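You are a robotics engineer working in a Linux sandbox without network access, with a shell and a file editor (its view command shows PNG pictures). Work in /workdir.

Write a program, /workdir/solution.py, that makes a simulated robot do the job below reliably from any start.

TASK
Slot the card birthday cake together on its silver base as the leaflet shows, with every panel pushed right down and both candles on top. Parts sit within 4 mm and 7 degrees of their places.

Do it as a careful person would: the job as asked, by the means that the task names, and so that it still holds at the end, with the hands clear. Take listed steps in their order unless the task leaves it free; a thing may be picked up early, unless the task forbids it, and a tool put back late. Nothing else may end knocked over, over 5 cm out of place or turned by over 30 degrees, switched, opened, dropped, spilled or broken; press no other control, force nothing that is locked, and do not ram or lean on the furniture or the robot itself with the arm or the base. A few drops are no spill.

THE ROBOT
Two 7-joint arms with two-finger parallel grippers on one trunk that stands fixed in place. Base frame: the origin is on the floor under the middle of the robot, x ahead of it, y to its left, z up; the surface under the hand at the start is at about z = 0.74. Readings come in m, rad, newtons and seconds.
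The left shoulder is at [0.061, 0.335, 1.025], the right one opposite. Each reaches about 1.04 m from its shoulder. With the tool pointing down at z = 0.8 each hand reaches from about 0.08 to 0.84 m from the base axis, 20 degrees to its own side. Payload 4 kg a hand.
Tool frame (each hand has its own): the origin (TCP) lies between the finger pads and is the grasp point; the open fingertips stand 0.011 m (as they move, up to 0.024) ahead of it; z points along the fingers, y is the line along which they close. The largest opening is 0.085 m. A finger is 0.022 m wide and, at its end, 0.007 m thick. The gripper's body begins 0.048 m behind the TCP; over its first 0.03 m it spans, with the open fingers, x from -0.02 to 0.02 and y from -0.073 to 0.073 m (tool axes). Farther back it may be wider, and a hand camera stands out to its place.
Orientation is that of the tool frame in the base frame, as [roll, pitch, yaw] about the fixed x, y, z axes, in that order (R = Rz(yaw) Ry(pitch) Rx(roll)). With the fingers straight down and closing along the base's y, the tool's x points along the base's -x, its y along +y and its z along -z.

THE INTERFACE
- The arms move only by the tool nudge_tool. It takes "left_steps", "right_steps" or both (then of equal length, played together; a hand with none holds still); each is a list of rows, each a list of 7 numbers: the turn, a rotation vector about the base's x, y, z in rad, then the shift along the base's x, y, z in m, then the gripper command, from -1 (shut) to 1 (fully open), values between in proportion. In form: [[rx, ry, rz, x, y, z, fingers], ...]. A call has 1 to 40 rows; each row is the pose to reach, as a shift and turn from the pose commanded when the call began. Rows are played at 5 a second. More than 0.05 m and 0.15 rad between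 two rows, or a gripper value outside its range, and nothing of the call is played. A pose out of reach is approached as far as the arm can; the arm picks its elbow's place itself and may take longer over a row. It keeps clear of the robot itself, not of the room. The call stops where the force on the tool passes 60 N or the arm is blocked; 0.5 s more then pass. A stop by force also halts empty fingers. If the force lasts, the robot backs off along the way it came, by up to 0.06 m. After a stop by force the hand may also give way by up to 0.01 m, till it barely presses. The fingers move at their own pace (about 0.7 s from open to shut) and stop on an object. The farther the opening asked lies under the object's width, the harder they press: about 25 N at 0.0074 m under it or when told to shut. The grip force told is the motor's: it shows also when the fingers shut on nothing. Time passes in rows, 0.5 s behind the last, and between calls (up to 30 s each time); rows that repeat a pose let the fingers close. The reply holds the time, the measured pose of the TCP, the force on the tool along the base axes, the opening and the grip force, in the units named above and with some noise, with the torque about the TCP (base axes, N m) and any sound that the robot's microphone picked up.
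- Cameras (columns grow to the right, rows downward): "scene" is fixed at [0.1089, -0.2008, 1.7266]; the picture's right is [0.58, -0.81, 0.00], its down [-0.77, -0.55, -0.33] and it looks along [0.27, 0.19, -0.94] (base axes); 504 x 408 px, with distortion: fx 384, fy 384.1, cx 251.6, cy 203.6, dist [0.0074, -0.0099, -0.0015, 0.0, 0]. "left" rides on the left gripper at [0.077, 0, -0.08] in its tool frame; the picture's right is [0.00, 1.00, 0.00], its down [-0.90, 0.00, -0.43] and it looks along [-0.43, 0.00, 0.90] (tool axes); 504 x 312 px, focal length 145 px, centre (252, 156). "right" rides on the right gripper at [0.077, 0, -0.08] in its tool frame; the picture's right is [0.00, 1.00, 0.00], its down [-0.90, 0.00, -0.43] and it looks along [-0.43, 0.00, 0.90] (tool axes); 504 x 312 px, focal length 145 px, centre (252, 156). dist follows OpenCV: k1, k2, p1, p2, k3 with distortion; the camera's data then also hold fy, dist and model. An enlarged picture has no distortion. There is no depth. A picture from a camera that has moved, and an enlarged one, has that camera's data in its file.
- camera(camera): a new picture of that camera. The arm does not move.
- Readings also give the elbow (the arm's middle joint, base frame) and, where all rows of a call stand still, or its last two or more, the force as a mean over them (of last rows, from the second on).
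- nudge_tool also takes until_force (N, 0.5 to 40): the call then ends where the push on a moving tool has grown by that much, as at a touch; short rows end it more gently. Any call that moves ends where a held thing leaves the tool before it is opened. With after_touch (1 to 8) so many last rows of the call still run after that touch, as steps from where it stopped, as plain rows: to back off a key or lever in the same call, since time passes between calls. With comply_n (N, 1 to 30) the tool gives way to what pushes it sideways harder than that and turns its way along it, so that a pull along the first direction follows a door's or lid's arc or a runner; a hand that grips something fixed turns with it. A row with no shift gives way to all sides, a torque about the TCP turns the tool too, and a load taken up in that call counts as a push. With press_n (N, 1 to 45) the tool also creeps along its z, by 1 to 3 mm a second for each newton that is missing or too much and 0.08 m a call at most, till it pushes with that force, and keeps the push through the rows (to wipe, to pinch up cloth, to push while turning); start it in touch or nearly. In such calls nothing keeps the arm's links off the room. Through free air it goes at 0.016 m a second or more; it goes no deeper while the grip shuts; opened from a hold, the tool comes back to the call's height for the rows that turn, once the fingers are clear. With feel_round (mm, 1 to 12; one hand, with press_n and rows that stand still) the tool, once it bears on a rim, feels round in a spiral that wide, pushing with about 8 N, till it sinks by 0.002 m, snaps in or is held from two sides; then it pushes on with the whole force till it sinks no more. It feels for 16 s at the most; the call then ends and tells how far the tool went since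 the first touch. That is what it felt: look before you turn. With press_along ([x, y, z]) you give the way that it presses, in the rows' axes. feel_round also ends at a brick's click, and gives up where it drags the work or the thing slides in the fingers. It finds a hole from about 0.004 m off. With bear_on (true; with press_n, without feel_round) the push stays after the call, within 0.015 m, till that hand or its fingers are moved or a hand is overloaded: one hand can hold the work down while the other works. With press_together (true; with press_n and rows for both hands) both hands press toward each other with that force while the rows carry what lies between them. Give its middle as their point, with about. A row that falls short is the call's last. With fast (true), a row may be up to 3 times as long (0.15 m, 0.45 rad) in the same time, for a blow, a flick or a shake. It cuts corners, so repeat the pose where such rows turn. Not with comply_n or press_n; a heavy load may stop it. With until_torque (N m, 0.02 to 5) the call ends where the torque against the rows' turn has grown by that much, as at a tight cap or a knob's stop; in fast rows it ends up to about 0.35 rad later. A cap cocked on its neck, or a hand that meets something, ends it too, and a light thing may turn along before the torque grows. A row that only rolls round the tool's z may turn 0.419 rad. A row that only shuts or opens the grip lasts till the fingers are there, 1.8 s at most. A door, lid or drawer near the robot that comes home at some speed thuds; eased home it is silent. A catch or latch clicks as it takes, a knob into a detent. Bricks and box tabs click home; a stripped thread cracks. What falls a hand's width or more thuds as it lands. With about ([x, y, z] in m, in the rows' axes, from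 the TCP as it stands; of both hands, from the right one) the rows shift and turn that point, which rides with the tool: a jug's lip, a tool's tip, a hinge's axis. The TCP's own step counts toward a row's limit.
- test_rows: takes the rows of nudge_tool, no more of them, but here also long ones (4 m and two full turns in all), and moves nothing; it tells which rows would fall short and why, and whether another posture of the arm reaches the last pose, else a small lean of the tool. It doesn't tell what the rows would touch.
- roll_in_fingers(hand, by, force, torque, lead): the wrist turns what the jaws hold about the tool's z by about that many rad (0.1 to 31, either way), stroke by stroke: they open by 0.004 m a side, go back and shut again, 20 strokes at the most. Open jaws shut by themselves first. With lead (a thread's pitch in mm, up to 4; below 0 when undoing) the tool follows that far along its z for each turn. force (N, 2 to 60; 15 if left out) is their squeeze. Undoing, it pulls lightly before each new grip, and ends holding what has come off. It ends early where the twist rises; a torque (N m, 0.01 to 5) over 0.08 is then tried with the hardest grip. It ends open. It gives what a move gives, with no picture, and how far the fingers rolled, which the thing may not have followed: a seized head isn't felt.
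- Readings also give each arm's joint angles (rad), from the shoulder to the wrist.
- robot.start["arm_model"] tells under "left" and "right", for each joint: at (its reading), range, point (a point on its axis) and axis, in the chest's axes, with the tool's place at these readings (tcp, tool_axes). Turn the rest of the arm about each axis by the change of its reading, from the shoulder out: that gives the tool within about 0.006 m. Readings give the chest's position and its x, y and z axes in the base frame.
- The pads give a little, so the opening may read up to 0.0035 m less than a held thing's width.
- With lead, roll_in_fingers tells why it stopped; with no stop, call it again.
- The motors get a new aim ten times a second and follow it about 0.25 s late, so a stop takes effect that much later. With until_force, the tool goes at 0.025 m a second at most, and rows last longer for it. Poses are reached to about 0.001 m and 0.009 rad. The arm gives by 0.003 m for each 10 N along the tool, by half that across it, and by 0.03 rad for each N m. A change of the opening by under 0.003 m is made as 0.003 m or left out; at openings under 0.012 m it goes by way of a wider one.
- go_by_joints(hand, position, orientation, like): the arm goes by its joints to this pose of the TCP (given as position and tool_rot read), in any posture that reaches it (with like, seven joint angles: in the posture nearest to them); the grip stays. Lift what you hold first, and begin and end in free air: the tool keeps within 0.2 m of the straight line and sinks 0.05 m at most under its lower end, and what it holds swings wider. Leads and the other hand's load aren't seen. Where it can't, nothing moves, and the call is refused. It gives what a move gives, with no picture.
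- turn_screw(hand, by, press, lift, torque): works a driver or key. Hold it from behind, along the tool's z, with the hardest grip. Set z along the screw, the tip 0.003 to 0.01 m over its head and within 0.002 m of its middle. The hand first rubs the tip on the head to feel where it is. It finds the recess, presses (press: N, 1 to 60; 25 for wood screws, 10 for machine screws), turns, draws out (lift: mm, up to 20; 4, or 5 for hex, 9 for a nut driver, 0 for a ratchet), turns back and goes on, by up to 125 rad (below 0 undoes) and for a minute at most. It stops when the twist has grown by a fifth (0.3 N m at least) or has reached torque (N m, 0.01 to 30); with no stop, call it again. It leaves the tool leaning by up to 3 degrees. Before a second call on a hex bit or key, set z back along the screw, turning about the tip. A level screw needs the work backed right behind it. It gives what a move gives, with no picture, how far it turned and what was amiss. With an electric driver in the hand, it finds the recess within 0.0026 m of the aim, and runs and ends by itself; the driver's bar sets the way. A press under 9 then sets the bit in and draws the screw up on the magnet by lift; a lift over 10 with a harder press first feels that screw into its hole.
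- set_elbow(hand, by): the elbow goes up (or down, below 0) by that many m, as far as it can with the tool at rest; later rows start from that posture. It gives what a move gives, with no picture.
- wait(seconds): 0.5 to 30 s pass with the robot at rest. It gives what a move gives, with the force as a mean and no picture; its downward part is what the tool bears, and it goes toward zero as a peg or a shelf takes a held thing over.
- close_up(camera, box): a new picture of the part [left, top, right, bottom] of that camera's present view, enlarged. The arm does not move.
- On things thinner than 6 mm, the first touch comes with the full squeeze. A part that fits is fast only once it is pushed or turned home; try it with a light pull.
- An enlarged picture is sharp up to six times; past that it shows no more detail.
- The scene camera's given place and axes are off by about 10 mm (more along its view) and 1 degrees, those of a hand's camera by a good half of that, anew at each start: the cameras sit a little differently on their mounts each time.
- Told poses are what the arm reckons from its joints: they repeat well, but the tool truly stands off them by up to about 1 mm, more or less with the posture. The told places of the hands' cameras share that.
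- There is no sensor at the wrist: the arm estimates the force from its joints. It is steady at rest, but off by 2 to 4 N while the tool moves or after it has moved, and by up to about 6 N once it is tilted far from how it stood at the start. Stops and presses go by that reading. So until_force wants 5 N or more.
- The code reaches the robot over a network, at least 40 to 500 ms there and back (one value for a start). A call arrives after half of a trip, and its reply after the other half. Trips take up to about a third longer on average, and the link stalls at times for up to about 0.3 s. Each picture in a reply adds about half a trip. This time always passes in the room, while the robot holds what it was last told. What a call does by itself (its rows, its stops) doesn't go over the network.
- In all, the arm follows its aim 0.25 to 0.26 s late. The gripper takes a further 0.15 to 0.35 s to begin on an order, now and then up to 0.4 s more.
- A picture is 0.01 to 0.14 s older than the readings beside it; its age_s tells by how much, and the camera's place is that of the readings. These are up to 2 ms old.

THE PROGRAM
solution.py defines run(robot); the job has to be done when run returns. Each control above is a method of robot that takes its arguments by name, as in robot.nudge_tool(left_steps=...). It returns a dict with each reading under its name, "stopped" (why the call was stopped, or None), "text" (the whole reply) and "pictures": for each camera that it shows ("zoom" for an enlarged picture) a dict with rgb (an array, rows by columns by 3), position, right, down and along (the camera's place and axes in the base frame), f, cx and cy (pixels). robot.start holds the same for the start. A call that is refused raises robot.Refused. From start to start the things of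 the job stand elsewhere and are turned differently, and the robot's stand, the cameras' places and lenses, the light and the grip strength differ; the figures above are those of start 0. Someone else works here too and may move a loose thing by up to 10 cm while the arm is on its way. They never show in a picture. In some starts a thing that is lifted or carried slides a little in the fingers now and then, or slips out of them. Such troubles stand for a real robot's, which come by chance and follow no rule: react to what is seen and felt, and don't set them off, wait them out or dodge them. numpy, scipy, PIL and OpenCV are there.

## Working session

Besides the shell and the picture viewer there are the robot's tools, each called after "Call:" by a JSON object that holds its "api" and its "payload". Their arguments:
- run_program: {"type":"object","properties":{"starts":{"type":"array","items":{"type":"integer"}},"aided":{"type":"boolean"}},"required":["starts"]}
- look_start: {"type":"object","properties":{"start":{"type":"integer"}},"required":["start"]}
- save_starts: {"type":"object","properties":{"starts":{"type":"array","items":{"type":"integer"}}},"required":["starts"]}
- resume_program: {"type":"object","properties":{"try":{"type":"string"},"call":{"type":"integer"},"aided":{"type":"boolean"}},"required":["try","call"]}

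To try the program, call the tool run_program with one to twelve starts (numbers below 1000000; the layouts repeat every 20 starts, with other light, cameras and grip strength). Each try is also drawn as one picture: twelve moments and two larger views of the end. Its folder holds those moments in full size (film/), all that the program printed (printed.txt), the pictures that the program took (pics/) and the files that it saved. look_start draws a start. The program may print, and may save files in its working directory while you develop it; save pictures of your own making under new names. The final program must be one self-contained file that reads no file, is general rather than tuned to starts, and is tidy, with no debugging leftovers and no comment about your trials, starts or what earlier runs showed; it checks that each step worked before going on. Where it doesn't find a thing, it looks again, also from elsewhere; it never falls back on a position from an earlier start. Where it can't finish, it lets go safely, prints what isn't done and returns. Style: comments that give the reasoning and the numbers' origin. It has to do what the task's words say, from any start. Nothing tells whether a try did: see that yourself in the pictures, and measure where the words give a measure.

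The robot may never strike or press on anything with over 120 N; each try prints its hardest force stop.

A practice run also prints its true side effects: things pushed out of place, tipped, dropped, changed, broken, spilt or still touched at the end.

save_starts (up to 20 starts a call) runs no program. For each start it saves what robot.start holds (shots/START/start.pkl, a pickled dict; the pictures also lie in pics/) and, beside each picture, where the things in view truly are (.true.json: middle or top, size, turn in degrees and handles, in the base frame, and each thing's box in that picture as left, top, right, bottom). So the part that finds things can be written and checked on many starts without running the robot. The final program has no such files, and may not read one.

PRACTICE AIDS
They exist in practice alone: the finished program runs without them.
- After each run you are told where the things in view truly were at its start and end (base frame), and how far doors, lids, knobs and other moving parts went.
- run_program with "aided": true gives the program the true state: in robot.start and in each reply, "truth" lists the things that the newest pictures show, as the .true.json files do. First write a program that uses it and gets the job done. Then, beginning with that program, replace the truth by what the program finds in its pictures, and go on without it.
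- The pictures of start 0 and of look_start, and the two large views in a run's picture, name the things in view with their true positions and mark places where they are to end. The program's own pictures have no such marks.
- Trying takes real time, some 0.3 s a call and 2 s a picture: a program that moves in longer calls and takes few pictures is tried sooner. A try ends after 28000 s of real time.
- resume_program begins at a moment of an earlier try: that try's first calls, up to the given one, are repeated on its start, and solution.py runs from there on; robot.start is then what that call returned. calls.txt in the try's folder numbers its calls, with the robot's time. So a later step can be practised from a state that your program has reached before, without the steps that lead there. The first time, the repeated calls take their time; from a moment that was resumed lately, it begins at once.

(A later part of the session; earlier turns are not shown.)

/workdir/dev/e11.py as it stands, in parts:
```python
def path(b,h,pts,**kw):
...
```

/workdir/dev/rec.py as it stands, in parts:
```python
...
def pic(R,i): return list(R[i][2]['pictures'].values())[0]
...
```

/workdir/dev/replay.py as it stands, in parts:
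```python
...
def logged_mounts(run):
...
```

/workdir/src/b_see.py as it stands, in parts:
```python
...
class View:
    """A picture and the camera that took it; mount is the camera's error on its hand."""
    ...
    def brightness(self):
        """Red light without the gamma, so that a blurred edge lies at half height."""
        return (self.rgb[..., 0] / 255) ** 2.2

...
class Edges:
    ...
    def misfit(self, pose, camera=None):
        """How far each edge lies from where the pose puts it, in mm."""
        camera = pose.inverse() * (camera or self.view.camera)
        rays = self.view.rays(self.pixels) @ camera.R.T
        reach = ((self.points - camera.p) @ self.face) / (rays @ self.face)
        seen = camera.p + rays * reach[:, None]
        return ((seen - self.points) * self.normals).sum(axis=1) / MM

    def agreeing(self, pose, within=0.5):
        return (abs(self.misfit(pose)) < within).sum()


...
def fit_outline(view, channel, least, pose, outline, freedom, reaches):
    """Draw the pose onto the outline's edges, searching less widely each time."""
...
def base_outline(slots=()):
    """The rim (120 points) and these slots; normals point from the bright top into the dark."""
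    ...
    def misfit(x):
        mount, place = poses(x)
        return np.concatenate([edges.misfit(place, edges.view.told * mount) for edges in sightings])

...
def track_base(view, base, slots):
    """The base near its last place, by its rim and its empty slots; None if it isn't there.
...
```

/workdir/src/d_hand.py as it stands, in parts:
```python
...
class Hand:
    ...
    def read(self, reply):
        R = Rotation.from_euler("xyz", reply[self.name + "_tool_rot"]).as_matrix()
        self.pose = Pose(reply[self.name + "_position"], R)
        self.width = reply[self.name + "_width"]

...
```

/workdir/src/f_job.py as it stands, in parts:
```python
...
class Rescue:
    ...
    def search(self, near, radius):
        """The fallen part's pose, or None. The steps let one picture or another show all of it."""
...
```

```bash
cd /workdir; sed -n 400,770p src/f_job.py
```

```text
        hand.set_fingers(max(RELEASE, hand.opening))
        hand.move(hand.aim.shifted(Z * 0.035), step=0.02)

    def press_down(self, part):
        """Push on the panel's top edge with the shut fingertips; returns how high it stays."""
        hand = self.worker
        tool = tool_at(self.seat(part) * pointing_down([part.grip_along, 0, part.height]))
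        over = tool.at_height(max(tool.p[2] + 0.025, hand.aim.p[2]))
        hand.move(over, over, opening=SHUT)
        proud = hand.push(tool.shifted(-Z * 6 * MM)) - 6 * MM
        hand.move(over)
        return proud

    def settle(self, part):
        """True if the part just let go is home: a candle by sight, a panel by pushing it down.

        Under the push a panel that is home reads 1 mm low, give or take 1 mm; a miss reads 6 mm
        low. One that stays high in its slot has at least righted itself, and is gripped again.
        """
        if not part.tiers:
            self.watch(self.worker)
            return self.see_candle(part) is not None
        for _ in range(2):
            proud = self.press_down(part)
            if abs(proud + MM) < 3.5 * MM:
                return True
            if self.see_base() < 2 * MM:          # if it was shoved, the push came down beside
                break
        if 0 < proud < min(part.catch, part.height / 2):
            self.worker.set_fingers(RELEASE)
            self.grip(part, self.seat(part).shifted(Z * proud))
        return False

    def add(self, part):
        """Put one part on the cake, and check that it is there."""
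        lost = None               # where it got away, or was let go
        setbacks = 0
        for _ in range(8):
            try:
                if self.worker.held:
                    self.regrip(part)
                elif lost is None:
                    self.fetch(part)
                elif not self.retrieve(part, lost, 0.19):
                    # Over its place it may have dropped right in.
                    if abs(flat(lost - self.seat(part).p)) < 0.06 and self.settle(part):
                        return
                    if not self.worker.held:
                        self.fetch(part)
                if self.put_in(part):
                    lost = self.seat(part).p
                    self.let_go()
                    if self.settle(part):
                        return
            except Slipped:
                lost = self.worker.pose.p
            except (Trouble, self.robot.Refused) as trouble:
                setbacks += 1
                if setbacks == 3 or isinstance(trouble, Lost):
                    raise
        raise Trouble(f"the {part.name} would not go into its place")

    # ---- the candles

    def see_candle(self, part):
        """The pose of the candle on the cake, or None.

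        From its own side, its lowest 25 mm show against the tall cream panel.
        """
        seat = self.base * part.place
        hand = max(self.hands, key=lambda hand: hand.side * part.place.p[1])
        for swing in (0, 0.25):
            self.watch(hand, swing)
            pose = match_candle(hand.look(seat(part.box(15 * MM))), seat, 0, 25 * MM,
                                [5 * MM, 0, 4 * MM, 0, 0.2, 0])
            if pose and abs(pose.p[2] - seat.p[2]) < 3.5 * MM:
                return pose
        return None

    def stand_up(self, candles):
        """See that the candles stand upright, and right those that lean.

        A candle balances on the pink panel's edge within 3 degrees, or tips over to 9.
        """
        shifts = np.zeros(len(candles))
        for _ in range(8):
            poses = [self.see_candle(part) for part in candles]
            if not all(poses):
                raise Trouble("a candle is not in its place")
            leans = np.array([pose.R[:, 2] @ self.base.R[:, 0] for pose in poses])
            worst = abs(leans).argmax()
            if abs(leans[worst]) < np.radians(4.5):
                return
            self.cage(candles[worst], shifts[worst])
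            self.watch(self.worker)
            shifts[worst] -= np.sign(leans[worst]) * MM
        raise Trouble("a candle leans")

    def cage(self, part, shift):
        """Bring the fingers up to both edges of a candle, 1.5 mm short of squeezing it."""
        hand = self.worker
        tips = (self.base * part.place)([shift, 0, CANDLE_BODY - 8 * MM])
        tool = tool_at(pointing_down(tips, self.base.yaw + hand.inward))
        hand.move(tool.at_height(self.base.p[2] + TRAVEL), tool.shifted(Z * 0.03), opening=40 * MM)
        if hand.push(tool) < 3 * MM:
            hand.set_fingers(CANDLE_WIDTH + 1.5 * MM)
            hand.set_fingers(30 * MM)
        self.let_go()

    def finish(self):
        """Take both hands clear. What one still holds is first set down on the board."""
        if self.base is None:                     # they have not come down yet
            return
        if self.worker.held:
            with suppress(Trouble, self.robot.Refused):
                self.set_down(self.todo[0])
                self.let_go()
        for hand in self.hands:
            with suppress(Trouble, self.robot.Refused):
                self.go_aside(hand)


class Rescue:
    """Gets a fallen part back into the fingers.

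    A flat card cannot be pinched off the board. So it is pushed to the board's edge till its top
    overhangs, and there a finger goes under it.
    """
    LEAN = np.radians(55)         # of the scooping tool; any more, and its body meets the table
    GAP = 13 * MM                 # lets the upper finger pass over the card

    def __init__(self, job, part):
        self.job, self.part, self.hand = job, part, None
        self.chart()

    def chart(self):
        """Map the board, the base, the holders and the parts that stand.

        If this part stands in its holder or on the cake, it needs no rescue.
        """
        job = self.job
        places = job.stands | {part: job.seat(part) for part in job.parts if part not in job.todo}
        square = grid(job.base.p, BASE_RADIUS, MM)
        disc = square[length(square - job.base.p) < BASE_RADIUS]
        blocks = [stand(part.holder()) for part, stand in job.stands.items()]
        cards = [pose(part.outline()) for part, pose in places.items() if part is not self.part]
        self.clutter = Clutter(job.board, [disc, *blocks], cards)
        self.standing = [*places.items(), (self.part, job.seat(self.part))]

    def use(self, hand):
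        """Make this hand the worker. It may need the other's side, so the other goes far out."""
        job = self.job
        if hand is not self.hand:
            job.hands.sort(key=lambda other: other is not hand)
            job.go_aside(job.watcher, 0.56 - job.base.p[0], 0.4)
            self.hand = hand

    def reaching(self, *tools):
        """The hand that reaches all these poses, the nearer one if both do, or None."""
        able = [hand for hand in self.job.hands if all(map(hand.reaches, tools))]
        return min(able, key=lambda hand: hand.reach(tools[0]), default=None)

    def view(self, spot, aside):
        """A picture of what lies round the spot, taken from above and so far aside; or None."""
        job = self.job
        self.use(max(job.hands, key=lambda hand: hand.side * spot[1]))
        over = pointing_down(spot + aside, self.hand.neutral) * Pose(-self.hand.camera.p)
        try:
            job.go_high(self.hand, over.at_height(job.base.p[2] + HOVER).p)
        except job.robot.Refused:                 # too near the trunk
            return None
        box = np.r_[spot[:2], self.clutter.board] + corners([-0.11, -0.11, 0], [0.11, 0.11, 0])
        return self.hand.look(box)

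    def see_candle(self, spot):
        views = [self.view(spot, Y * aside) for aside in (-0.07, 0.07)]
        return match_fallen_candle(views, self.standing) if all(views) else None

    def see_panel(self, spot, aside=0.0):
        view = self.view(spot, aside)
        return view and match_fallen(view, self.part, self.clutter, self.standing)

    def see_low_panel(self, spot):
        """The pose on which two looks from different sides agree, or None.

        A single row of dots also matches stretches of other panels, but not alike from two sides.
        """
        pose = self.see_panel(spot)
        if pose is None:
            return None
        middle, across = self.part.middle(pose), np.cross(Z, pose.R[:, 0])
        for aside in (0.09, -0.09, 0, 0.17, -0.17):
            if abs((spot - middle) @ across - aside) > 0.05:
                again = self.see_panel(middle, aside * across)
                if (again and length(self.part.middle(again) - middle) < 8 * MM
                        and again.R[:, 2] @ pose.R[:, 2] > np.cos(0.4)):
                    return again
        return None

    def search(self, near, radius):
        """The fallen part's pose, or None. The steps let one picture or another show all of it."""
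        see = {0: self.see_candle, 1: self.see_low_panel}.get(len(self.part.tiers), self.see_panel)
        spots = near + grid([0, 0, 0], radius, 0.06).reshape(-1, 3) * [1, 1.5, 1]
        by_board = self.clutter.height(spots, 0.02) >= self.clutter.board
        spots = spots[by_board & (length(spots - near) < radius)]
        for spot in sorted(spots, key=lambda spot: length(spot - near)):
            pose = see(spot)
            if pose:
                return pose
        return None

    def options(self, pose, berth):
        """What can be tried: its cost, where the fingers go, where the part goes, and the act.

        Taking the part goes before any push, till it has come to nothing twice.
        """
        middle, grip = self.part.middle(pose), berth.grip(pose)
        if grip is not None:
            yield -0.06, grip, middle, partial(self.scoop, berth, pose, grip)
        for tool, held in plan_pinches(self.part, pose, self.clutter):
            if self.reaching(tool):
                yield -0.06, tool.p, middle, partial(self.pinch, tool, held)
        for push in plan_pushes(self.part, pose, self.clutter, berth):
            if self.reaching(push.start, push.end):
                yield push.cost, push.start.p, push.goal, partial(self.shove, push)

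    def pick_up(self, pose):
        """Take the part where it leans, or push it to its berth, looking after each try."""
        part, ends = self.part, np.outer([0, self.part.height], Z)
        berth = Berth(self.job.board, part, part.middle(pose))
        duds = []                 # where the fingers went since the part last moved
        nearest, patience = np.inf, 0

        def doubt(option):
            return option[0] + 0.05 * sum(length(option[1] - dud) < 0.015 for dud in duds)

        while True:
            cost = berth.cost(flat(part.middle(pose)), flat(pose.R[:, 2]))
            if cost < nearest - 5 * MM:           # a dozen more tries after each real gain
                nearest, patience = cost, 12
            options = list(self.options(pose, berth))
            if not (options and patience):
                raise Lost(f"the fallen {part.name} could not be picked up")
            patience -= 1
            _, spot, goal, act = min(options, key=doubt)
            with suppress(Trouble):
                act()
            if self.hand.held:
                return
            self.chart()
            before, pose = pose, self.search(goal, 0.19)
            if pose is None:
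                raise Slipped("it is out of sight")
            duds = [] if length(pose(ends) - before(ends)).max() > 4 * MM else duds + [spot]

    def lift(self, held, *way):
        """Shut the fingers and lift the part, gently while it swings in; then go this way."""
        hand = self.hand
        hand.set_fingers(SHUT)
        hand.note_hold(held if held.R[1, 1] > 0 else held.yawed(np.pi))
        top = hand.aim.shifted(Z * 0.1)
        with suppress(Slipped):
            hand.move(top, step=5 * MM)
        hand.move(top, *way)

    def over_gap(self, tool):
        """The tool, turned as it is, high over a place that is always within reach."""
        return Pose(self.job.over_base(0, self.hand.side * 0.15, HOVER), tool.R)

    def withdraw(self, first):
        """Make this first step, out of touch, and go back up to the gap."""
        hand = self.hand
        off = hand.aim.shifted(first)
        clear = off.at_height(max(off.p[2] + 0.02, self.job.base.p[2] + LOOK))
        hand.move(off, off.shifted(Z * 0.02), clear, self.over_gap(off))

    def pinch(self, tool, held):
        """Bring the open fingers round the top edge of a leaning part, and take it."""
        self.use(self.reaching(tool))
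        hand, near = self.hand, tool * Pose(-Z * 0.03)
        high = self.over_gap(pointing_down(tool.p, tool.yaw + np.pi))
        self.job.go_aside(hand)
        with suppress(Trouble):
            hand.move(high, near.at_height(self.job.base.p[2] + LOOK + 0.02), opening=APPROACH)
            hand.push(near, tool)
        if length(hand.pose.p - tool.p) < 4 * MM:
            self.lift(held, high)
        else:
            self.withdraw(-tool.R[:, 2] * 0.02)

    def shove(self, push):
        """Come down behind the part and push it; it may push the base along, so look at that."""
        job = self.job
        self.use(self.reaching(push.start, push.end))
        hand, back = self.hand, push.start.p - push.end.p
        job.go_aside(hand)
        with suppress(Trouble):
            over = push.start.at_height(job.base.p[2] + LOOK)
            hand.move(self.over_gap(push.start), over, opening=SHUT)
            self.sweep(push)
        self.withdraw(back / length(back) * 3 * MM + Z * MM)
        job.see_base()

    def sweep(self, push):
        """Lower the shut tips and run them along, as long as they neither stick nor ride up.

        They ride up on a flat card unless they run right on the floor, so that is felt first.
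        They may rub on the board, but would drag the loose base or a holder along.
        """
        hand, z = self.hand, push.start.p[2]
        feel = 4 * MM if push.on_floor else 0
        over = hand.push(push.start.shifted(-Z * feel))
        if over > feel + 3 * MM:                  # they came down on something
            return
        if push.on_floor and over > MM:
            loose = z - FINGERTIP > self.clutter.board + MM
            z = hand.pose.p[2] + (0.5 if loose else -0.3) * MM
        stages = int(length(push.end.p - push.start.p) / 0.025) + 2
        for spot in np.linspace(push.start.p, push.end.p, stages):
            target = Pose(spot, push.start.R).at_height(z)
            if hand.push(target) > 1.5 * MM or length(hand.pose.p - target.p) > 4 * MM:
                return

    def scoop(self, berth, pose, grip):
        """Slide the lower finger along the table, under the top edge; shut, and lift.

        The hand of that side reaches round from the middle, with its camera towards the robot.
        It leans in full only low down; higher up, the wrist would bend past its stop.
        """
        job = self.job
        self.use(max(job.hands, key=lambda hand: hand.side * berth.side))
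        hand, side, board = self.hand, berth.side, self.clutter.board

        def tool(ahead, z, lean=self.LEAN, gap=self.GAP):
            """The pose that has the lower fingertip so far past the top edge, at that height."""
            tip = [grip[0], grip[1] + side * ahead, z]
            R = turn(-Z * side * berth.OUTWARD) @ turn(X * side * lean) @ pointing_down(tip).R
            return Pose(tip, R) * Pose([0, side * gap / 2, -FINGERTIP])

        way = [pointing_down(job.over_base(-0.1, side * 0.15, HOVER), side * QUARTER),
               tool(0, board + 0.18, lean=0.35), tool(0, board + 0.08)]
        job.go_aside(hand)
        hand.move(*way, tool(-0.01, board + 0.02), opening=self.GAP)
        # Its back meets the table when the fingertip is 5 mm under the board's top.
        z = board - 3.5 * MM
        if hand.push(tool(-0.01, z)) > 2 * MM:
            hand.move(*way[::-1])
            return
        hand.move(tool(-0.01, z), tool(0.01, z), step=3 * MM)
        # Lifted, the card swings into the pads' plane, held by its top 8 mm.
        self.lift(tool(8 * MM, grip[2], QUARTER, 0).inverse() * pose, *way[1::-1])


def run(robot):
    job = Job(robot)
    try:
        job.do()
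        print("The cake is built.")
    except (Trouble, robot.Refused) as trouble:
        print(f"The cake is not finished: {trouble}.")
        if job.todo:
            print("Not put in: " + ", ".join(part.name for part in job.todo))
    job.finish()
```

```bash
cd /workdir; cat src/d_hand.py; cat dev/wrap.py; cat dev/replay.py | head -80; cat runs/064_start312/printed.txt | head -40; cat build.sh
```

```text
# --------------------------------------------------------------------------------- the hands

SHOULDER = np.array([0.061, 0.335, 1.025])        # the left one
FINGERTIP = 24 * MM                               # shut fingertips ahead of the tool's origin
WRIST = 0.31                                      # the wrist behind it, from the arm's model
WRIST_NEAR, WRIST_FAR = 0.275, 0.69               # from the shoulder, short of the elbow's stops
WIDE, APPROACH, RELEASE, SHUT = 85 * MM, 22 * MM, 14 * MM, 0.0      # openings
ROW_SHIFT, ROW_TURN, ROWS = 0.048, 0.145, 40      # just within what nudge_tool takes


def pointing_down(p, yaw=0.0, lean=0.0):
    """A tool pose; the lean tips the fingers the way that the camera looks."""
    return Pose(p, turn(Z * yaw) @ turn(-Y * lean) @ np.diag([-1, 1, -1]))


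def tool_at(tips):
    """The tool's pose that has its shut fingertips at this pose."""
    return tips * Pose(-Z * FINGERTIP)


class Hand:
    """One arm with its gripper and camera.

    The last joint is in the middle of its range at a yaw of half a turn, so the hands work
    within about a quarter turn of that. Turning further (towards inward) swings the elbow in,
    away from the room's walls.
    """

    def __init__(self, robot, name):
        self.robot, self.name = robot, name
        self.side = 1 if name == "left" else -1
        self.neutral, self.inward = self.side * 2 * QUARTER, self.side * 3 * QUARTER
        self.shoulder = SHOULDER * [1, self.side, 1]
        self.read(robot.start)
        self.aim = self.pose                      # the pose that rows count from
        self.opening = WIDE
        self.held = None                          # the held part's frame in the tool's
        self.lens = View(robot.start["pictures"][name])
        self.camera = self.pose.inverse() * self.lens.told
        self.mount = Pose()

    def read(self, reply):
        R = Rotation.from_euler("xyz", reply[self.name + "_tool_rot"]).as_matrix()
        self.pose = Pose(reply[self.name + "_position"], R)
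        self.width = reply[self.name + "_width"]

    def check_hold(self):
        if self.held and self.width < CARD / 2:
            self.held = None
            raise Slipped("it slipped out of the fingers")

    def note_hold(self, held):
        """Note where the part lies in the fingers. The pads hold it square and in their middle."""
        self.held = Pose(held.p * [1, 0, 1], turn(np.cross(held.R[:, 1], Y)) @ held.R)

    def reach(self, tool):
        """Distance from the shoulder to the wrist."""
        return length(tool(-Z * WRIST) - self.shoulder)

    def reaches(self, tool):
        """Whether the arm gets there. It needs 0.08 m beside the other's shoulder and elbow."""
        across = -self.side * tool.p[1]
        return WRIST_NEAR < self.reach(tool) < WRIST_FAR and across < SHOULDER[1] - 0.08

    def look(self, points=None):
        """A picture, enlarged round the points if there are any."""
        if points is None:
            picture = self.robot.camera(camera=self.name)["pictures"][self.name]
        else:
            pixels = self.lens.project(points, self.pose * self.camera * self.mount)
            low = np.clip(pixels.min(axis=0), 0, self.lens.size - 20)
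            high = np.clip(pixels.max(axis=0), low + 20, self.lens.size)
            box = np.r_[low, high].tolist()
            picture = self.robot.close_up(camera=self.name, box=box)["pictures"]["zoom"]
        return View(picture, self.mount)

    def play(self, poses, **options):
        """Play these poses as rows; returns why the arm stopped, if it did."""
        for first in range(0, len(poses), ROWS):
            chunk = poses[first:first + ROWS]
            rows = np.array([[*turn_between(self.aim.R, pose.R), *(pose.p - self.aim.p),
                              2 * self.opening / WIDE - 1] for pose in chunk])
            reply = self.robot.nudge_tool(**{self.name + "_steps": rows.tolist()}, **options)
            self.read(reply)
            self.aim = self.pose if reply["stopped"] else chunk[-1]
            self.check_hold()
            if reply["stopped"]:
                return reply["stopped"]
        return None

    def way(self, targets, step):
        """Rows along straight legs through the targets, and one more to come to rest."""
        poses = [self.aim]
        for target in targets:
            start = poses[-1]
            shift, rotation = target.p - start.p, turn_between(start.R, target.R)
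            count = int(max(length(shift) / step, length(rotation) / ROW_TURN)) + 1
            poses += [Pose(start.p + shift * share, turn(rotation * share) @ start.R)
                      for share in np.arange(1, count + 1) / count]
        return poses[1:] + poses[-1:]

    def arrive(self, target, stopped):
        """Check that the hand got there; short of its aim, rows count from where it is."""
        off = length(self.pose.p - target.p)
        self.aim = self.pose if stopped or off > 1.5 * MM else target
        if stopped or off > 6 * MM:
            raise Trouble(f"the {self.name} hand did not get there: {stopped or 'out of reach'}")

    def move(self, *targets, step=ROW_SHIFT, opening=None):
        """Go through free air."""
        if opening is not None:
            self.opening = opening
        self.arrive(targets[-1], self.play(self.way(targets, step)))

    def push(self, *targets):
        """Go slowly, and stop at a push of 10 N; returns how far over the last target it ended."""
        self.play(self.way(targets, step=5 * MM), until_force=10)
        return self.pose.p[2] - targets[-1].p[2]

    def set_fingers(self, opening):
        self.opening = opening
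        self.play([self.aim])

    def rise_to(self, z):
        """The pose straight above, as the first leg of a move; no lower than the hand is."""
        return self.aim.at_height(max(z, self.aim.p[2]))

    def swing(self, tool, like):
        """Go there by the joints, into the posture nearest to these joint angles."""
        reply = self.robot.go_by_joints(
            hand=self.name, position=tool.p.tolist(), like=like,
            orientation=Rotation.from_matrix(tool.R).as_euler("xyz").tolist())
        self.read(reply)
        self.arrive(tool, reply["stopped"])
        self.check_hold()

    def unwind(self, p):
        """Go there in a plain elbow-up posture.

        Rows leave the elbow to drift a little with each round trip, till a joint is at its end.
        """
        bearing = np.angle(flat(p - self.shoulder))
        self.swing(pointing_down(p, self.neutral), [-self.side * bearing, 0.3, 0, 1.6, 0, 1.3, 0])




# ======== dev wrapper ========
import pickle as _pk, traceback as _tb, time as _time, functools as _ft
_LOG=open('log.txt','w'); _REC=[]; _ST={'truth':[], 'clock':0,'last':None}
def _log(*a):
    print('%6.1f'%_ST['clock'],*a,file=_LOG,flush=True)
def _pack(o):
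    o=dict(o)
    if o.get('pictures'):
        o['pictures']={k:{**p,'rgb':cv2.imencode('.png',p['rgb'])[1].tobytes()} for k,p in o['pictures'].items()}
    return o
class _Rec:
    def __init__(s,r):
        s._r=r; s.start=r.start; s.Refused=r.Refused; _REC.append(('start',{},_pack(r.start))); _ST['truth']=r.start.get('truth',[])
    def __getattr__(s,n):
        def f(**kw):
            try: o=getattr(s._r,n)(**kw)
            except s.Refused as e:
                _REC.append((n,kw,str(e))); _log('REFUSED',n,e); raise
            _REC.append((n,kw,_pack(o)))
            if 'truth' in o: _ST['truth']=o['truth']
            if 'clock' in o: _ST['clock']=o['clock']
            if 'left_position' in o: _ST['last']=o
            if o.get('stopped') and 'until_force' not in kw: _log('STOP #%d'%(len(_REC)-1),o['stopped'])
            for l in o['text'].split('\n'):
                if 'out of reach' in l or 'sound' in l.lower() or 'thud' in l: _log('TEXT #%d'%(len(_REC)-1),l[:200])
            return o
        return f
def _r(v,k=1): return np.round(np.array(v)*1e3,k).tolist()
def _terr(name,c):
    T=[t for t in _ST['truth'] if name in t['name']]
    if not T: return ''
    t=min(T,key=lambda t:length(t['centre']-c)); return 'err %s tyaw %s ttilt %s'%(_r(c-t['centre']),t['yaw'],t['tilt'])
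def _after(owner,name,say):
    f=owner[name] if isinstance(owner,dict) else getattr(owner,name)
    @_ft.wraps(f)
    def g(*a,**k):
        t=_time.process_time(); r=f(*a,**k)
        try: _log('#%d'%(len(_REC)-1),name,say(r,*a,**k),'(%.1fs)'%(_time.process_time()-t) if _time.process_time()-t>1 else '')
        except Exception as e: _log(name,'logfail',repr(e))
        return r
    if isinstance(owner,dict): owner[name]=g
    else: setattr(owner,name,g)
def _mid(part,pose): return pose(Z*(part.height-part.tab)/2)
_G=globals()
_after(_G,'fit_mount',lambda r,s,b:'mount %s base %s yaw %.4f good %.2f n %s %s'%(_r(r[0].p),_r(r[1].p),r[1].yaw,np.mean(abs(r[2])<.5),[len(e.points) for e in s],_terr('slotted',r[1].p-Z*.006)))
_after(_G,'track_base',lambda r,v,b,s:r and 'moved %s yaw %.2f %s'%(_r((r.p-b.p)[:2],2),np.degrees(r.yaw),_terr('slotted',r.p-Z*.006)))
_after(_G,'survey',lambda r,v,b,p:'%s %s'%(p.name,[(_r(q.p[:2]-b.p[:2],0),round(np.degrees(q.yaw))) for q in r]))
_after(_G,'match_standing',lambda r,v,p,g:r and 'from guess %s yaw %.1f %s'%(_r(r.p-g.p),np.degrees(r.yaw),_terr(p.name[:9],_mid(p,r))))
_after(_G,'match_held',lambda r,v,p,g:r and 'from guess %s tilt %.1f %s'%(_r(_mid(p,r)-_mid(p,g)),np.degrees(turn_between(g.R,r.R)@g.R[:,1]),_terr(p.name[:9],_mid(p,r))))
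_after(Aim,'note',lambda r,a,o,went_in:'%s %s'%(_r(o[:2]),went_in))
_after(Job,'see_candle',lambda r,j,p:r and 'at %s lean %.1f %s'%(_r(r.p-(j.base*p.place).p),np.degrees(r.R[0,2]),_terr('candle',_mid(p,r))))
_after(Hand,'push',lambda r,h,*t,**k:'short %.1f lat %s F %s %s'%(r*1e3,_r((t[-1].inverse()*h.pose).p[:2],2),_ST['last'][h.name+'_ft_force'],'stop' if _REC[-1][2]['stopped'] else ''))
def _fal(r,v,p,c,k):
    if not r: return None
    return 'at %s up %.0f tilt %.0f %s'%(_r(r(p.outline()).mean(0),0),np.degrees(np.angle(flat(r.R[:,2]))),np.degrees(np.arccos(r.R[2,2])),_terr(p.name[:9],_mid(p,r)))
_after(_G,'match_fallen',_fal)
_after(_G,'match_fallen_candle',lambda r,v,k:_fal(r,v,leaflet()[-1],0,0))
_after(Rescue,'shove',lambda r,s,p:'%s %s -> %s floor %s goal %s cost %.0f'%(s.hand.name,_r(p.start.p-Z*FINGERTIP,0),_r(p.end.p[:2],0),p.on_floor,_r(p.goal[:2],0),p.cost*1e3))
for _n in ('scoop','pinch'): _after(Rescue,_n,lambda r,s,*a:'%s %s width %.1f'%(bool(s.hand.held),s.hand.name,s.hand.width*1e3))
for _n in ('lower','press_down','add','take','regrip','retrieve','cage'):
    if hasattr(Job,_n): _after(Job,_n,lambda r,j,*a,**k:'%s %s'%(getattr(a[0],'name',''),_r(r) if isinstance(r,float) else r))
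_after(Hand,'unwind',lambda r,h,p:'%s off %s q %s'%(h.name,_r(h.pose.p-p),_ST['last'][h.name+'_joint angles']))
_init=Trouble.__init__
def _tinit(s,*a): _log('TROUBLE #%d'%(len(_REC)-1),*a); _init(s,*a)
Trouble.__init__=_tinit
_run=run
def run(robot):
    try: _run(_Rec(robot))
    finally:
        _pk.dump(_REC,open('rec.pkl','wb')); _LOG.flush()
_after(Hand,'swing',lambda r,h,t,like:None if like[6]==0 else 'SWING %s q %s elbow %s'%(h.name,_ST['last'][h.name+'_joint angles'],_ST['last'][h.name+'_elbow']))
_after(Job,'set_down',lambda r,j,p:'q %s elbow %s'%(_ST['last'][j.worker.name+'_joint angles'],_ST['last'][j.worker.name+'_elbow']))
_after(Job,'grip',lambda r,j,p,o:'q %s elbow %s'%(_ST['last'][j.worker.name+'_joint angles'],_ST['last'][j.worker.name+'_elbow']))
"""Re-run the current sources against a recorded try (replies are taken in order)."""
import sys,glob,os; sys.path.insert(0,'/workdir/dev')
from rec import *
SRC=''.join(open(f).read() for f in sorted(glob.glob('/workdir/src/*.py')))
def logged_mounts(run):
    G={'__name__':'sol'}; import types; m=types.ModuleType('sol'); sys.modules['sol']=m; exec(SRC,m.__dict__); S=m
    R=load(run); M={}; B={}
    zs=[i for i,(n,kw,o) in enumerate(R) if n=='close_up']
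    T=[t for t in R[0][2]['truth'] if 'slotted' in t['name']][0]['centre'] if 'truth' in R[0][2] else None
    for h in('left','right'):
        ids=[i for i in zs if R[i][1]['camera']==h][:4]
        near=S.Pose([*R[ids[0]-1][2][h+'_position'][:2],.762])
        es=[S.empty_base_edges(S.View(pic(R,i)),near)[1] for i in ids]
        M[h],B[h],_=S.fit_mount(es,near)
    return S,R,M,B
The cake is not finished: the base is not in view.
Not put in: tall pink panel, medium pink panel, medium pink panel, low pink panel, low pink panel, tall cream panel, medium cream panel, medium cream panel, low cream panel, low cream panel, candle, candle
#!/bin/bash
# build.sh [dev]
cd /workdir
if [ "$1" = dev ]; then cat src/*.py dev/wrap.py > solution.py; else cat src/*.py > solution.py; fi
python -c "import ast;ast.parse(open('solution.py').read())" && wc -l solution.py
```

```bash
cd /workdir; cat runs/064_start312/calls.txt | cut -c1-160 | sed -n 1,60p; ls runs/064_start312 runs/064_start312/pics | head -60; ls runs | tail -60 | tr '\n' ' '; find runs -name rec.pkl | wc -l
```

```text
1 8.4 s go_by_joints
2 16.1 s go_by_joints
3 16.1 s camera
4 16.2 s camera
5 16.3 s camera
6 18.9 s nudge_tool
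7 18.9 s camera
8 22.1 s nudge_tool
9 22.1 s close_up
10 25.9 s nudge_tool
11 25.9 s close_up
12 28.9 s nudge_tool
13 29.0 s close_up
14 32.1 s nudge_tool
15 32.1 s close_up
16 36.8 s go_by_joints
17 39.7 s nudge_tool
18 39.7 s camera
19 42.7 s nudge_tool
20 42.7 s close_up
21 45.8 s nudge_tool
22 45.8 s close_up
23 48.8 s nudge_tool
24 48.9 s close_up
25 51.4 s nudge_tool
26 51.4 s close_up
27 55.0 s go_by_joints
28 55.0 s close_up
29 55.8 s go_by_joints
30 55.9 s close_up
31 61.5 s nudge_tool
32 61.5 s close_up
33 61.6 s camera
34 61.7 s close_up
35 61.8 s camera
36 61.8 s close_up
37 61.9 s camera
38 63.1 s nudge_tool
39 63.1 s close_up
40 63.2 s camera
41 63.3 s close_up
42 63.4 s camera
43 63.5 s close_up
44 63.6 s camera
45 64.8 s nudge_tool
46 64.8 s close_up
47 64.9 s camera
48 65.0 s close_up
49 65.0 s camera
50 65.1 s close_up
51 65.2 s camera
52 66.2 s nudge_tool
53 72.9 s go_by_joints
54 73.7 s go_by_joints
runs/064_start312:
calls.txt
film
film.png
log.txt
pics
printed.txt
rec.pkl
solution.py

runs/064_start312/pics:
000_left.json
000_left.png
000_right.json
000_right.png
000_scene.json
000_scene.png
005_scene.json
005_scene.png
006_left.json
006_left.png
007_right.json
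007_right.png
009_left.json
009_left.png
012_zoom.json
012_zoom.png
014_zoom.json
014_zoom.png
017_zoom.json
017_zoom.png
019_zoom.json
019_zoom.png
023_right.json
023_right.png
026_zoom.json
026_zoom.png
028_zoom.json
028_zoom.png
031_zoom.json
031_zoom.png
033_zoom.json
033_zoom.png
036_zoom.json
036_zoom.png
038_zoom.json
038_zoom.png
041_zoom.json
041_zoom.png
042_left.json
042_left.png
043_zoom.json
043_zoom.png
044_left.json
044_left.png
045_zoom.json
045_zoom.png
046_left.json
046_left.png
048_zoom.json
054_start64 054_start65 054_start67 054_start68 054_start69 054_start70 054_start71 054_start72 055_start62 055_start64 055_start67 055_start71 056_start62 056_start64 056_start71 056_start72 057_start60 057_start64 057_start65 057_start67 057_start71 057_start72 058_start200 058_start201 058_start202 058_start203 058_start204 058_start205 058_start206 058_start207 058_start208 058_start209 059_start310 059_start311 059_start312 059_start313 059_start314 059_start315 059_start316 059_start317 059_start318 059_start319 060_start312 061_start312 062_start312 062_start314 062_start315 062_start318 063_start310 063_start312 063_start314 063_start315 063_start317 063_start318 064_start312 064_start314 064_start315 064_start316 064_start317 064_start318 145
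```

```bash
cd /workdir; cat dev/rec.py; cat runs/064_start312/log.txt; cat > dev/t50.py <<'EOF'
import sys; sys.path.insert(0,'/workdir/dev')
from replay import *
S,R,M,B=logged_mounts('064_start312')
MM=1e-3
print({h:(np.round(B[h].p*1e3,1),B[h].yaw) for h in B})
for i in (32,34):
    v=S.View(pic(R,i),M['left'])
    light=v.brightness()
    for name,b in B.items():
        base,rim=S.fit_outline(v,light,S.BASE_CONTRAST,b,S.base_outline(),[5*MM,5*MM,0,0,0,0],[5*MM,2*MM])
        m=rim.misfit(base)
        print(i,name,len(m),rim.agreeing(base),np.round(np.median(m),2),np.round(np.std(m),2), bool(S.track_base(v,b,S.SLOTS)))
EOF
python dev/t50.py
```

```text
import pickle,cv2,numpy as np
def load(run):
    R=pickle.load(open(f'/workdir/runs/{run}/rec.pkl','rb'))
    for n,kw,o in R:
        if isinstance(o,dict) and o.get('pictures'):
            for p in o['pictures'].values(): p['rgb']=cv2.imdecode(np.frombuffer(p['rgb'],np.uint8),1)
    return R
def pic(R,i): return list(R[i][2]['pictures'].values())[0]
def bgr(R,i): return pic(R,i)['rgb'][:,:,::-1].copy()
   8.4 #1 swing None 
   8.4 #1 unwind left off [-0.1, 0.3, -0.2] q [0.115, 0.194, 0.054, 1.531, -0.01, 1.421, -0.061] 
  16.1 #2 swing None 
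  16.1 #2 unwind right off [0.0, -0.1, 0.0] q [0.12, 0.192, 0.061, 1.532, -0.012, 1.421, -0.058] 
  32.1 #15 fit_mount mount [-1.0, 3.3, -5.2] base [514.0, 115.5, 762.2] yaw -0.0063 good 0.98 n [210, 210, 210, 210] err [-1.0, 0.5, 0.2] tyaw -90.0 ttilt 0 
  36.8 #16 swing None 
  36.8 #16 unwind left off [-0.2, 0.3, -0.3] q [-0.073, 0.361, 0.143, 1.361, -0.051, 1.424, 0.211] 
  51.4 #26 fit_mount mount [4.6, -1.7, -15.6] base [513.4, 114.2, 764.6] yaw -0.0044 good 1.00 n [210, 210, 210, 210] err [-1.6, -0.8, 2.6] tyaw -90.0 ttilt 0 
  55.0 #27 swing None 
  55.0 #27 unwind right off [0.1, 0.2, -0.1] q [0.436, 0.405, 0.175, 1.29, -0.066, 1.452, -0.271] 
  55.8 #29 swing None 
  55.8 #29 unwind left off [-0.4, 0.4, -0.4] q [-0.072, 0.358, 0.141, 1.358, -0.049, 1.429, 0.208] 
  55.8 #30 survey tall pink panel [] 
  55.8 #30 survey tall pink panel [([86.0, 291.0], -90), ([34.0, 291.0], -90), ([-20.0, 292.0], -90), ([-69.0, 293.0], -90), ([-121.0, 292.0], -90)] 
  55.8 #30 survey medium pink panel [] 
  55.8 #30 survey medium pink panel [([33.0, 292.0], -90), ([-23.0, 292.0], -90), ([86.0, 291.0], -90), ([-74.0, 293.0], -90), ([-129.0, 292.0], -91)] 
  55.8 #30 survey medium pink panel [] 
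  55.8 #30 survey medium pink panel [([33.0, 292.0], -90), ([-23.0, 292.0], -90), ([86.0, 291.0], -90), ([-74.0, 293.0], -90), ([-129.0, 292.0], -91)] 
  55.8 #30 survey low pink panel [] 
  55.8 #30 survey low pink panel [([-80.0, 293.0], -90), ([-136.0, 293.0], -90), ([32.0, 292.0], -90), ([-27.0, 292.0], -90), ([86.0, 291.0], -90)] 
  55.8 #30 survey low pink panel [] 
  55.8 #30 survey low pink panel [([-80.0, 293.0], -90), ([-136.0, 293.0], -90), ([32.0, 292.0], -90), ([-27.0, 292.0], -90), ([86.0, 291.0], -90)] 
  55.8 #30 survey tall cream panel [([84.0, -289.0], -90), ([33.0, -289.0], -90), ([-21.0, -289.0], -90), ([-69.0, -289.0], -90), ([-121.0, -288.0], -91)] 
  55.8 #30 survey medium cream panel [([31.0, -289.0], -90), ([-25.0, -289.0], -90), ([85.0, -289.0], -91), ([-74.0, -289.0], -90), ([-129.0, -288.0], -90)] 
  55.8 #30 survey medium cream panel [([31.0, -289.0], -90), ([-25.0, -289.0], -90), ([85.0, -289.0], -91), ([-74.0, -289.0], -90), ([-129.0, -288.0], -90)] 
  55.8 #30 survey low cream panel [([-81.0, -288.0], -90), ([-136.0, -288.0], -91), ([29.0, -289.0], -90), ([-28.0, -288.0], -90), ([85.0, -289.0], -90)] 
  55.8 #30 survey low cream panel [([-81.0, -288.0], -90), ([-136.0, -288.0], -91), ([29.0, -289.0], -90), ([-28.0, -288.0], -90), ([85.0, -289.0], -90)] 
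  55.8 #30 survey candle [([-141.0, 42.0], 90), ([-141.0, -38.0], 90)] 
  55.8 #30 survey candle [([-141.0, 42.0], 90), ([-141.0, -38.0], 90)] 
  61.5 #32 track_base None 
  61.5 #34 track_base None 
  61.5 #36 track_base None 
  61.5 TROUBLE #37 the base is not in view
  63.1 #39 track_base None 
  63.1 #41 track_base None 
  63.1 #43 track_base None 
  63.1 TROUBLE #44 the base is not in view
  64.8 #46 track_base None 
  64.8 #48 track_base None 
  64.8 #50 track_base None 
  64.8 TROUBLE #51 the base is not in view
  72.9 #53 swing None 
  72.9 #53 unwind left off [-0.3, -0.7, 0.4] q [-0.056, 0.36, 0.169, 1.356, -0.061, 1.433, 0.223] 
  73.7 #54 swing None 
  73.7 #54 unwind right off [-0.2, 0.2, -0.1] q [0.44, 0.407, 0.173, 1.286, -0.066, 1.454, -0.276] 
{'left': (array([514. , 115.5, 762.2]), np.float64(-0.006317792673223769)), 'right': (array([513.4, 114.2, 764.6]), np.float64(-0.004363539579764883))}
32 left 120 120 0.05 0.09 True
32 right 120 4 -0.65 0.08 False
34 left 120 120 -0.05 0.09 True
34 right 120 0 -0.76 0.08 False
```

```bash
cd /workdir; cat > dev/t51.py <<'EOF'
import glob,re,pickle,numpy as np,os
rows=[]
for f in sorted(glob.glob('runs/*/log.txt')):
    L=open(f).read().split('\n')
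    fm=[l for l in L if 'fit_mount' in l and 'base [' in l]
    if len(fm)!=2: continue
    z=[float(re.search(r'base \[[^,]*,[^,]*, ([\d.]+)\]',l).group(1)) for l in fm]
    xy=[[float(x) for x in re.search(r'base \[([^,]*),([^,]*),',l).groups()] for l in fm]
    pp=[float(l.split()[-1]) for l in L if 'press_down' in l and 'pink' in l and re.search(r'-?\d+\.\d$',l.strip())]
    pc=[float(l.split()[-1]) for l in L if 'press_down' in l and 'cream' in l and re.search(r'-?\d+\.\d$',l.strip())]
    # side of pinks
    sv=[l for l in L if 'survey tall pink panel [(' in l]
    side=None
    if sv: side=np.sign(float(re.search(r'\(\[[^,]*, (-?[\d.]+)\]',sv[0]).group(1)))
    rows.append((f.split('/')[1],z[0]-762,z[1]-762,side,np.median(pp) if pp else np.nan,np.median(pc) if pc else np.nan,np.subtract(*xy)))
seen={}
for r in rows:
    if int(r[0][:3])<20: continue
    seen[r[0][4:]]=r if (r[0][4:] not in seen or np.isfinite(r[5])) else seen[r[0][4:]]
    print(r[0],np.round(r[1:3],1),r[3],r[4],r[5],np.round(r[6],1))
A=np.array([[r[1],r[2],r[3] or np.nan,r[4],r[5]] for r in seen.values()],float)
print(len(A),'mean',np.nanmean(A,0),'sd',np.nanstd(A,0),'diff',np.mean(A[:,1]-A[:,0]),np.std(A[:,1]-A[:,0]))
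np.save('dev/levels.npy',A)
EOF
python dev/t51.py | tail -130
```

```text
026_start43 [0.2 0.2] 1.0 nan nan [-0.6  0. ]
027_start27 [0.  0.4] 1.0 nan nan [1.6 1.2]
027_start28 [0.1 0.7] 1.0 nan nan [ 1.2 -0.4]
027_start34 [0.6 0.3] 1.0 nan nan [-0.7  0.1]
028_start100 [0.9 0.4] 1.0 nan nan [0.4 0.5]
028_start101 [0.7 0. ] 1.0 nan nan [-0.2 -1.5]
028_start102 [0.1 0.9] 1.0 nan nan [-0.2 -0.1]
028_start103 [0.8 0.7] 1.0 nan nan [0.1 0.6]
028_start104 [0.4 1.6] 1.0 nan nan [0.3 1. ]
028_start105 [0.1 0. ] 1.0 nan nan [0.3 0.1]
028_start106 [0.5 0.6] 1.0 nan nan [-0.2  0.8]
028_start107 [ 0.6 -0.6] 1.0 nan nan [-1.7 -1.2]
028_start108 [0.6 0.4] 1.0 nan nan [0.  0.1]
028_start109 [0.2 0.4] 1.0 nan nan [ 0.4 -0.3]
028_start110 [0.9 1.8] 1.0 nan nan [0.9 0.3]
028_start111 [0.5 0.6] 1.0 nan nan [-0.2  0.8]
032_start0 [ 0.4 -0.8] None nan nan [-1.6 -0.8]
032_start1 [ 0.4 -0.3] None nan nan [-0.6 -1.1]
032_start2 [0.1 0.2] None nan nan [-1.1  0. ]
032_start3 [0.2 0.9] None nan nan [0.6 0. ]
032_start4 [0.  0.4] 1.0 nan nan [-0.6 -0.7]
032_start5 [0.  0.3] None nan nan [0.6 0. ]
032_start6 [0.7 0.5] None nan nan [0.  0.5]
032_start7 [0.4 1. ] None nan nan [1.  0.1]
033_start1 [ 0.4 -0.2] 1.0 nan nan [-0.6 -1.1]
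033_start7 [0.5 0.7] 1.0 nan nan [0.9 0. ]
034_start1 [0.1 0.2] 1.0 nan nan [-0.8 -1. ]
034_start7 [0.6 0.4] 1.0 nan nan [ 0.8 -0.1]
040_start1 [ 0.1 -0.1] 1.0 nan nan [-0.7 -1.1]
040_start11 [0.5 0.4] 1.0 nan nan [0.4 0.3]
040_start12 [0.3 0.5] 1.0 nan nan [ 0.9 -0.6]
040_start4 [0.5 0.3] 1.0 nan nan [-0.5 -0.7]
040_start5 [0.6 0.2] 1.0 nan nan [0.7 0.1]
040_start7 [0.3 0.6] 1.0 nan nan [0.8 0. ]
042_start1 [0.4 0.2] 1.0 nan nan [-0.7 -1. ]
042_start11 [0.2 0.5] 1.0 nan nan [0.5 0.1]
042_start12 [0.6 1.4] 1.0 nan nan [ 0.9 -0.3]
042_start4 [0.  0.5] 1.0 nan nan [-0.5 -0.7]
042_start5 [0.3 0.5] 1.0 nan nan [0.7 0. ]
042_start7 [0.3 0.4] 1.0 nan nan [ 0.6 -0.1]
043_start1 [ 0.1 -0.3] 1.0 nan nan [-0.6 -1. ]
043_start11 [0.3 0.3] 1.0 nan nan [0.5 0.1]
043_start12 [0.5 1.1] 1.0 nan nan [ 0.8 -0.3]
043_start4 [0.6 0.4] 1.0 nan nan [-0.4 -0.7]
043_start5 [0.6 0.4] 1.0 nan nan [0.7 0.3]
043_start7 [0.6 0.2] 1.0 nan nan [ 0.8 -0.2]
044_start10 [-0.7  0.3] 1.0 nan nan [1.5 0.1]
044_start13 [0.5 0.7] 1.0 nan nan [1.1 0.4]
044_start14 [1.2 0.1] 1.0 nan nan [-0.5 -0.9]
044_start17 [0.4 1. ] 1.0 nan nan [-0.1  0.7]
044_start4 [1.  0.2] 1.0 nan nan [-0.5 -0.6]
044_start7 [0.4 0.6] 1.0 nan nan [ 0.8 -0.1]
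045_start13 [0.6 0.7] 1.0 nan nan [1.2 0.5]
045_start14 [1.1 0.3] 1.0 nan nan [-0.4 -0.9]
045_start16 [ 0.2 -0.3] 1.0 nan nan [-0.2 -0.8]
045_start4 [0.2 0.6] 1.0 nan nan [-0.6 -0.7]
045_start5 [ 0.4 -0.1] 1.0 nan nan [0.6 0.1]
045_start8 [-0.2  0.3] 1.0 nan nan [-1.   0.3]
046_start11 [0.2 0.3] 1.0 nan nan [ 0.5 -0.1]
046_start12 [0.6 1.2] 1.0 nan nan [ 0.8 -0.3]
046_start13 [0.4 0.5] 1.0 nan nan [1.  0.4]
046_start18 [0.8 0.6] 1.0 nan nan [ 0.9 -1. ]
047_start21 [0.  0.4] 1.0 nan nan [ 0.3 -0.1]
047_start26 [0.  0.4] 1.0 nan nan [-0.2  0. ]
047_start32 [-0.2  0.6] 1.0 nan nan [ 1.1 -0.3]
047_start37 [0.5 0.5] 1.0 nan nan [0.8 0.6]
048_start21 [0.  0.7] 1.0 nan nan [ 0.3 -0.1]
048_start32 [0.5 0.3] 1.0 nan nan [ 1.2 -0.5]
048_start37 [0.3 0.7] 1.0 nan nan [1.  0.7]
049_start21 [0.1 0.6] 1.0 nan nan [ 0.4 -0.1]
049_start32 [0.7 0.8] 1.0 nan nan [ 0.9 -0.2]
049_start37 [-0.2  0.6] 1.0 nan nan [1.  0.6]
050_start21 [0.7 0.2] 1.0 nan nan [ 0.2 -0.1]
050_start22 [0.8 0.5] 1.0 nan nan [-0.6 -0.3]
050_start23 [0.7 0.5] 1.0 nan nan [ 0.1 -0.1]
051_start40 [0.9 0.9] 1.0 nan nan [ 0.  -1.3]
051_start44 [0.3 0.4] 1.0 nan nan [0.1 0.5]
051_start45 [0.  0.8] 1.0 nan nan [ 1.1 -0.6]
051_start47 [0.7 0.5] 1.0 nan nan [-0.6 -0.6]
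051_start51 [1.1 0.9] 1.0 nan nan [-0.2 -0.1]
051_start52 [0.1 1.4] 1.0 nan nan [ 1.3 -0.8]
052_start40 [0.9 0.3] 1.0 nan nan [ 0.1 -1.5]
052_start47 [0.6 0.6] 1.0 nan nan [-0.2 -0.4]
052_start53 [0.1 0.7] 1.0 nan nan [0.3 0.1]
052_start55 [-0.4 -0.1] 1.0 nan nan [-0.6 -0.6]
052_start58 [0.7 0.9] 1.0 nan nan [0.2 1. ]
052_start59 [ 1.2 -0.3] 1.0 nan nan [-1.7  0.3]
053_start60 [0.4 1.2] 1.0 nan nan [0.9 0.7]
053_start61 [0.4 0.8] 1.0 nan nan [0.6 0.4]
053_start66 [0.1 0. ] 1.0 nan nan [-0.2 -0.6]
053_start73 [0.1 0.2] 1.0 nan nan [ 0.6 -0.6]
054_start62 [-0.1  0.4] 1.0 nan nan [ 1.  -0.6]
054_start63 [1.1 0.8] 1.0 nan nan [-1.4 -0.3]
054_start64 [-0.1  0.9] 1.0 nan nan [ 0.3 -0.2]
054_start67 [0.4 0.7] 1.0 nan nan [0.8 0.3]
054_start68 [1.5 0.2] 1.0 nan nan [-0.4  0.6]
054_start69 [0.4 0.4] 1.0 nan nan [-0.1  0. ]
054_start70 [0.2 0.8] 1.0 nan nan [1.2 0.6]
054_start71 [-0.5  0.7] 1.0 nan nan [1.3 0.5]
054_start72 [0.6 0.4] 1.0 nan nan [0.2 0. ]
055_start62 [-0.3  0.4] 1.0 nan nan [ 1.  -0.8]
055_start64 [-0.4  1.5] 1.0 nan nan [ 0.5 -0.1]
055_start67 [-0.1  0.9] 1.0 nan nan [0.9 0.3]
055_start71 [-0.5  0.6] 1.0 nan nan [1.2 0.5]
056_start62 [0.2 0. ] 1.0 nan nan [ 0.9 -0.8]
056_start64 [-0.2  1. ] 1.0 nan nan [ 0.6 -0.2]
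056_start71 [-0.3  0.7] 1.0 nan nan [1.2 0.5]
056_start72 [0.2 0.1] 1.0 nan nan [ 0.2 -0.2]
057_start60 [0.4 1. ] 1.0 nan nan [0.9 0.7]
057_start64 [0.  0.8] 1.0 nan nan [ 0.5 -0.3]
057_start67 [-0.4  0.7] 1.0 nan nan [0.9 0.2]
057_start71 [-0.7  1.3] 1.0 nan nan [1.1 0.5]
057_start72 [0.3 0.3] 1.0 nan nan [-0.2 -0.1]
062_start312 [0.7 1.7] 1.0 nan nan [0.6 1.2]
062_start314 [-0.4  0.4] 1.0 nan nan [ 0.5 -0.5]
062_start315 [1.2 1. ] 1.0 nan nan [-1.4 -0.1]
062_start318 [0.8 1.6] 1.0 nan nan [ 0.5 -0.3]
063_start310 [0.4 0.3] 1.0 -1.2 -5.7 [-0.2 -1.5]
063_start312 [0.1 1.2] 1.0 -2.1 -1.5499999999999998 [0.  0.7]
063_start314 [-0.1  0.5] 1.0 -0.6 -0.6 [ 0.4 -0.5]
063_start315 [1.  0.2] 1.0 -0.3 -6.199999999999999 [-1.3 -0.3]
063_start317 [-0.1  0.1] 1.0 -0.3 -0.5 [-0.4  0.1]
063_start318 [0.6 1.3] 1.0 -1.6 -2.5 [ 0.6 -0.4]
064_start312 [0.2 2.6] 1.0 nan nan [0.6 1.3]
064_start314 [-0.3  0.8] 1.0 -0.7 -1.5 [ 0.5 -0.5]
064_start315 [1.1 0.3] 1.0 -0.5 -0.7 [-1.3 -0.3]
064_start316 [0.  1.4] 1.0 -2.3 -1.5 [ 1.3 -0.6]
064_start317 [0.4 0.1] 1.0 -0.3 -0.6 [-0.4  0.2]
064_start318 [0.5 1.2] 1.0 -1.6 -2.3 [ 0.5 -0.3]
69 mean [ 0.37101449  0.52173913  1.         -1.24285714 -1.97857143] sd [0.42258742 0.46807331 0.         0.72871147 1.60931599] diff 0.15072463768115416 0.638754038168873
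```

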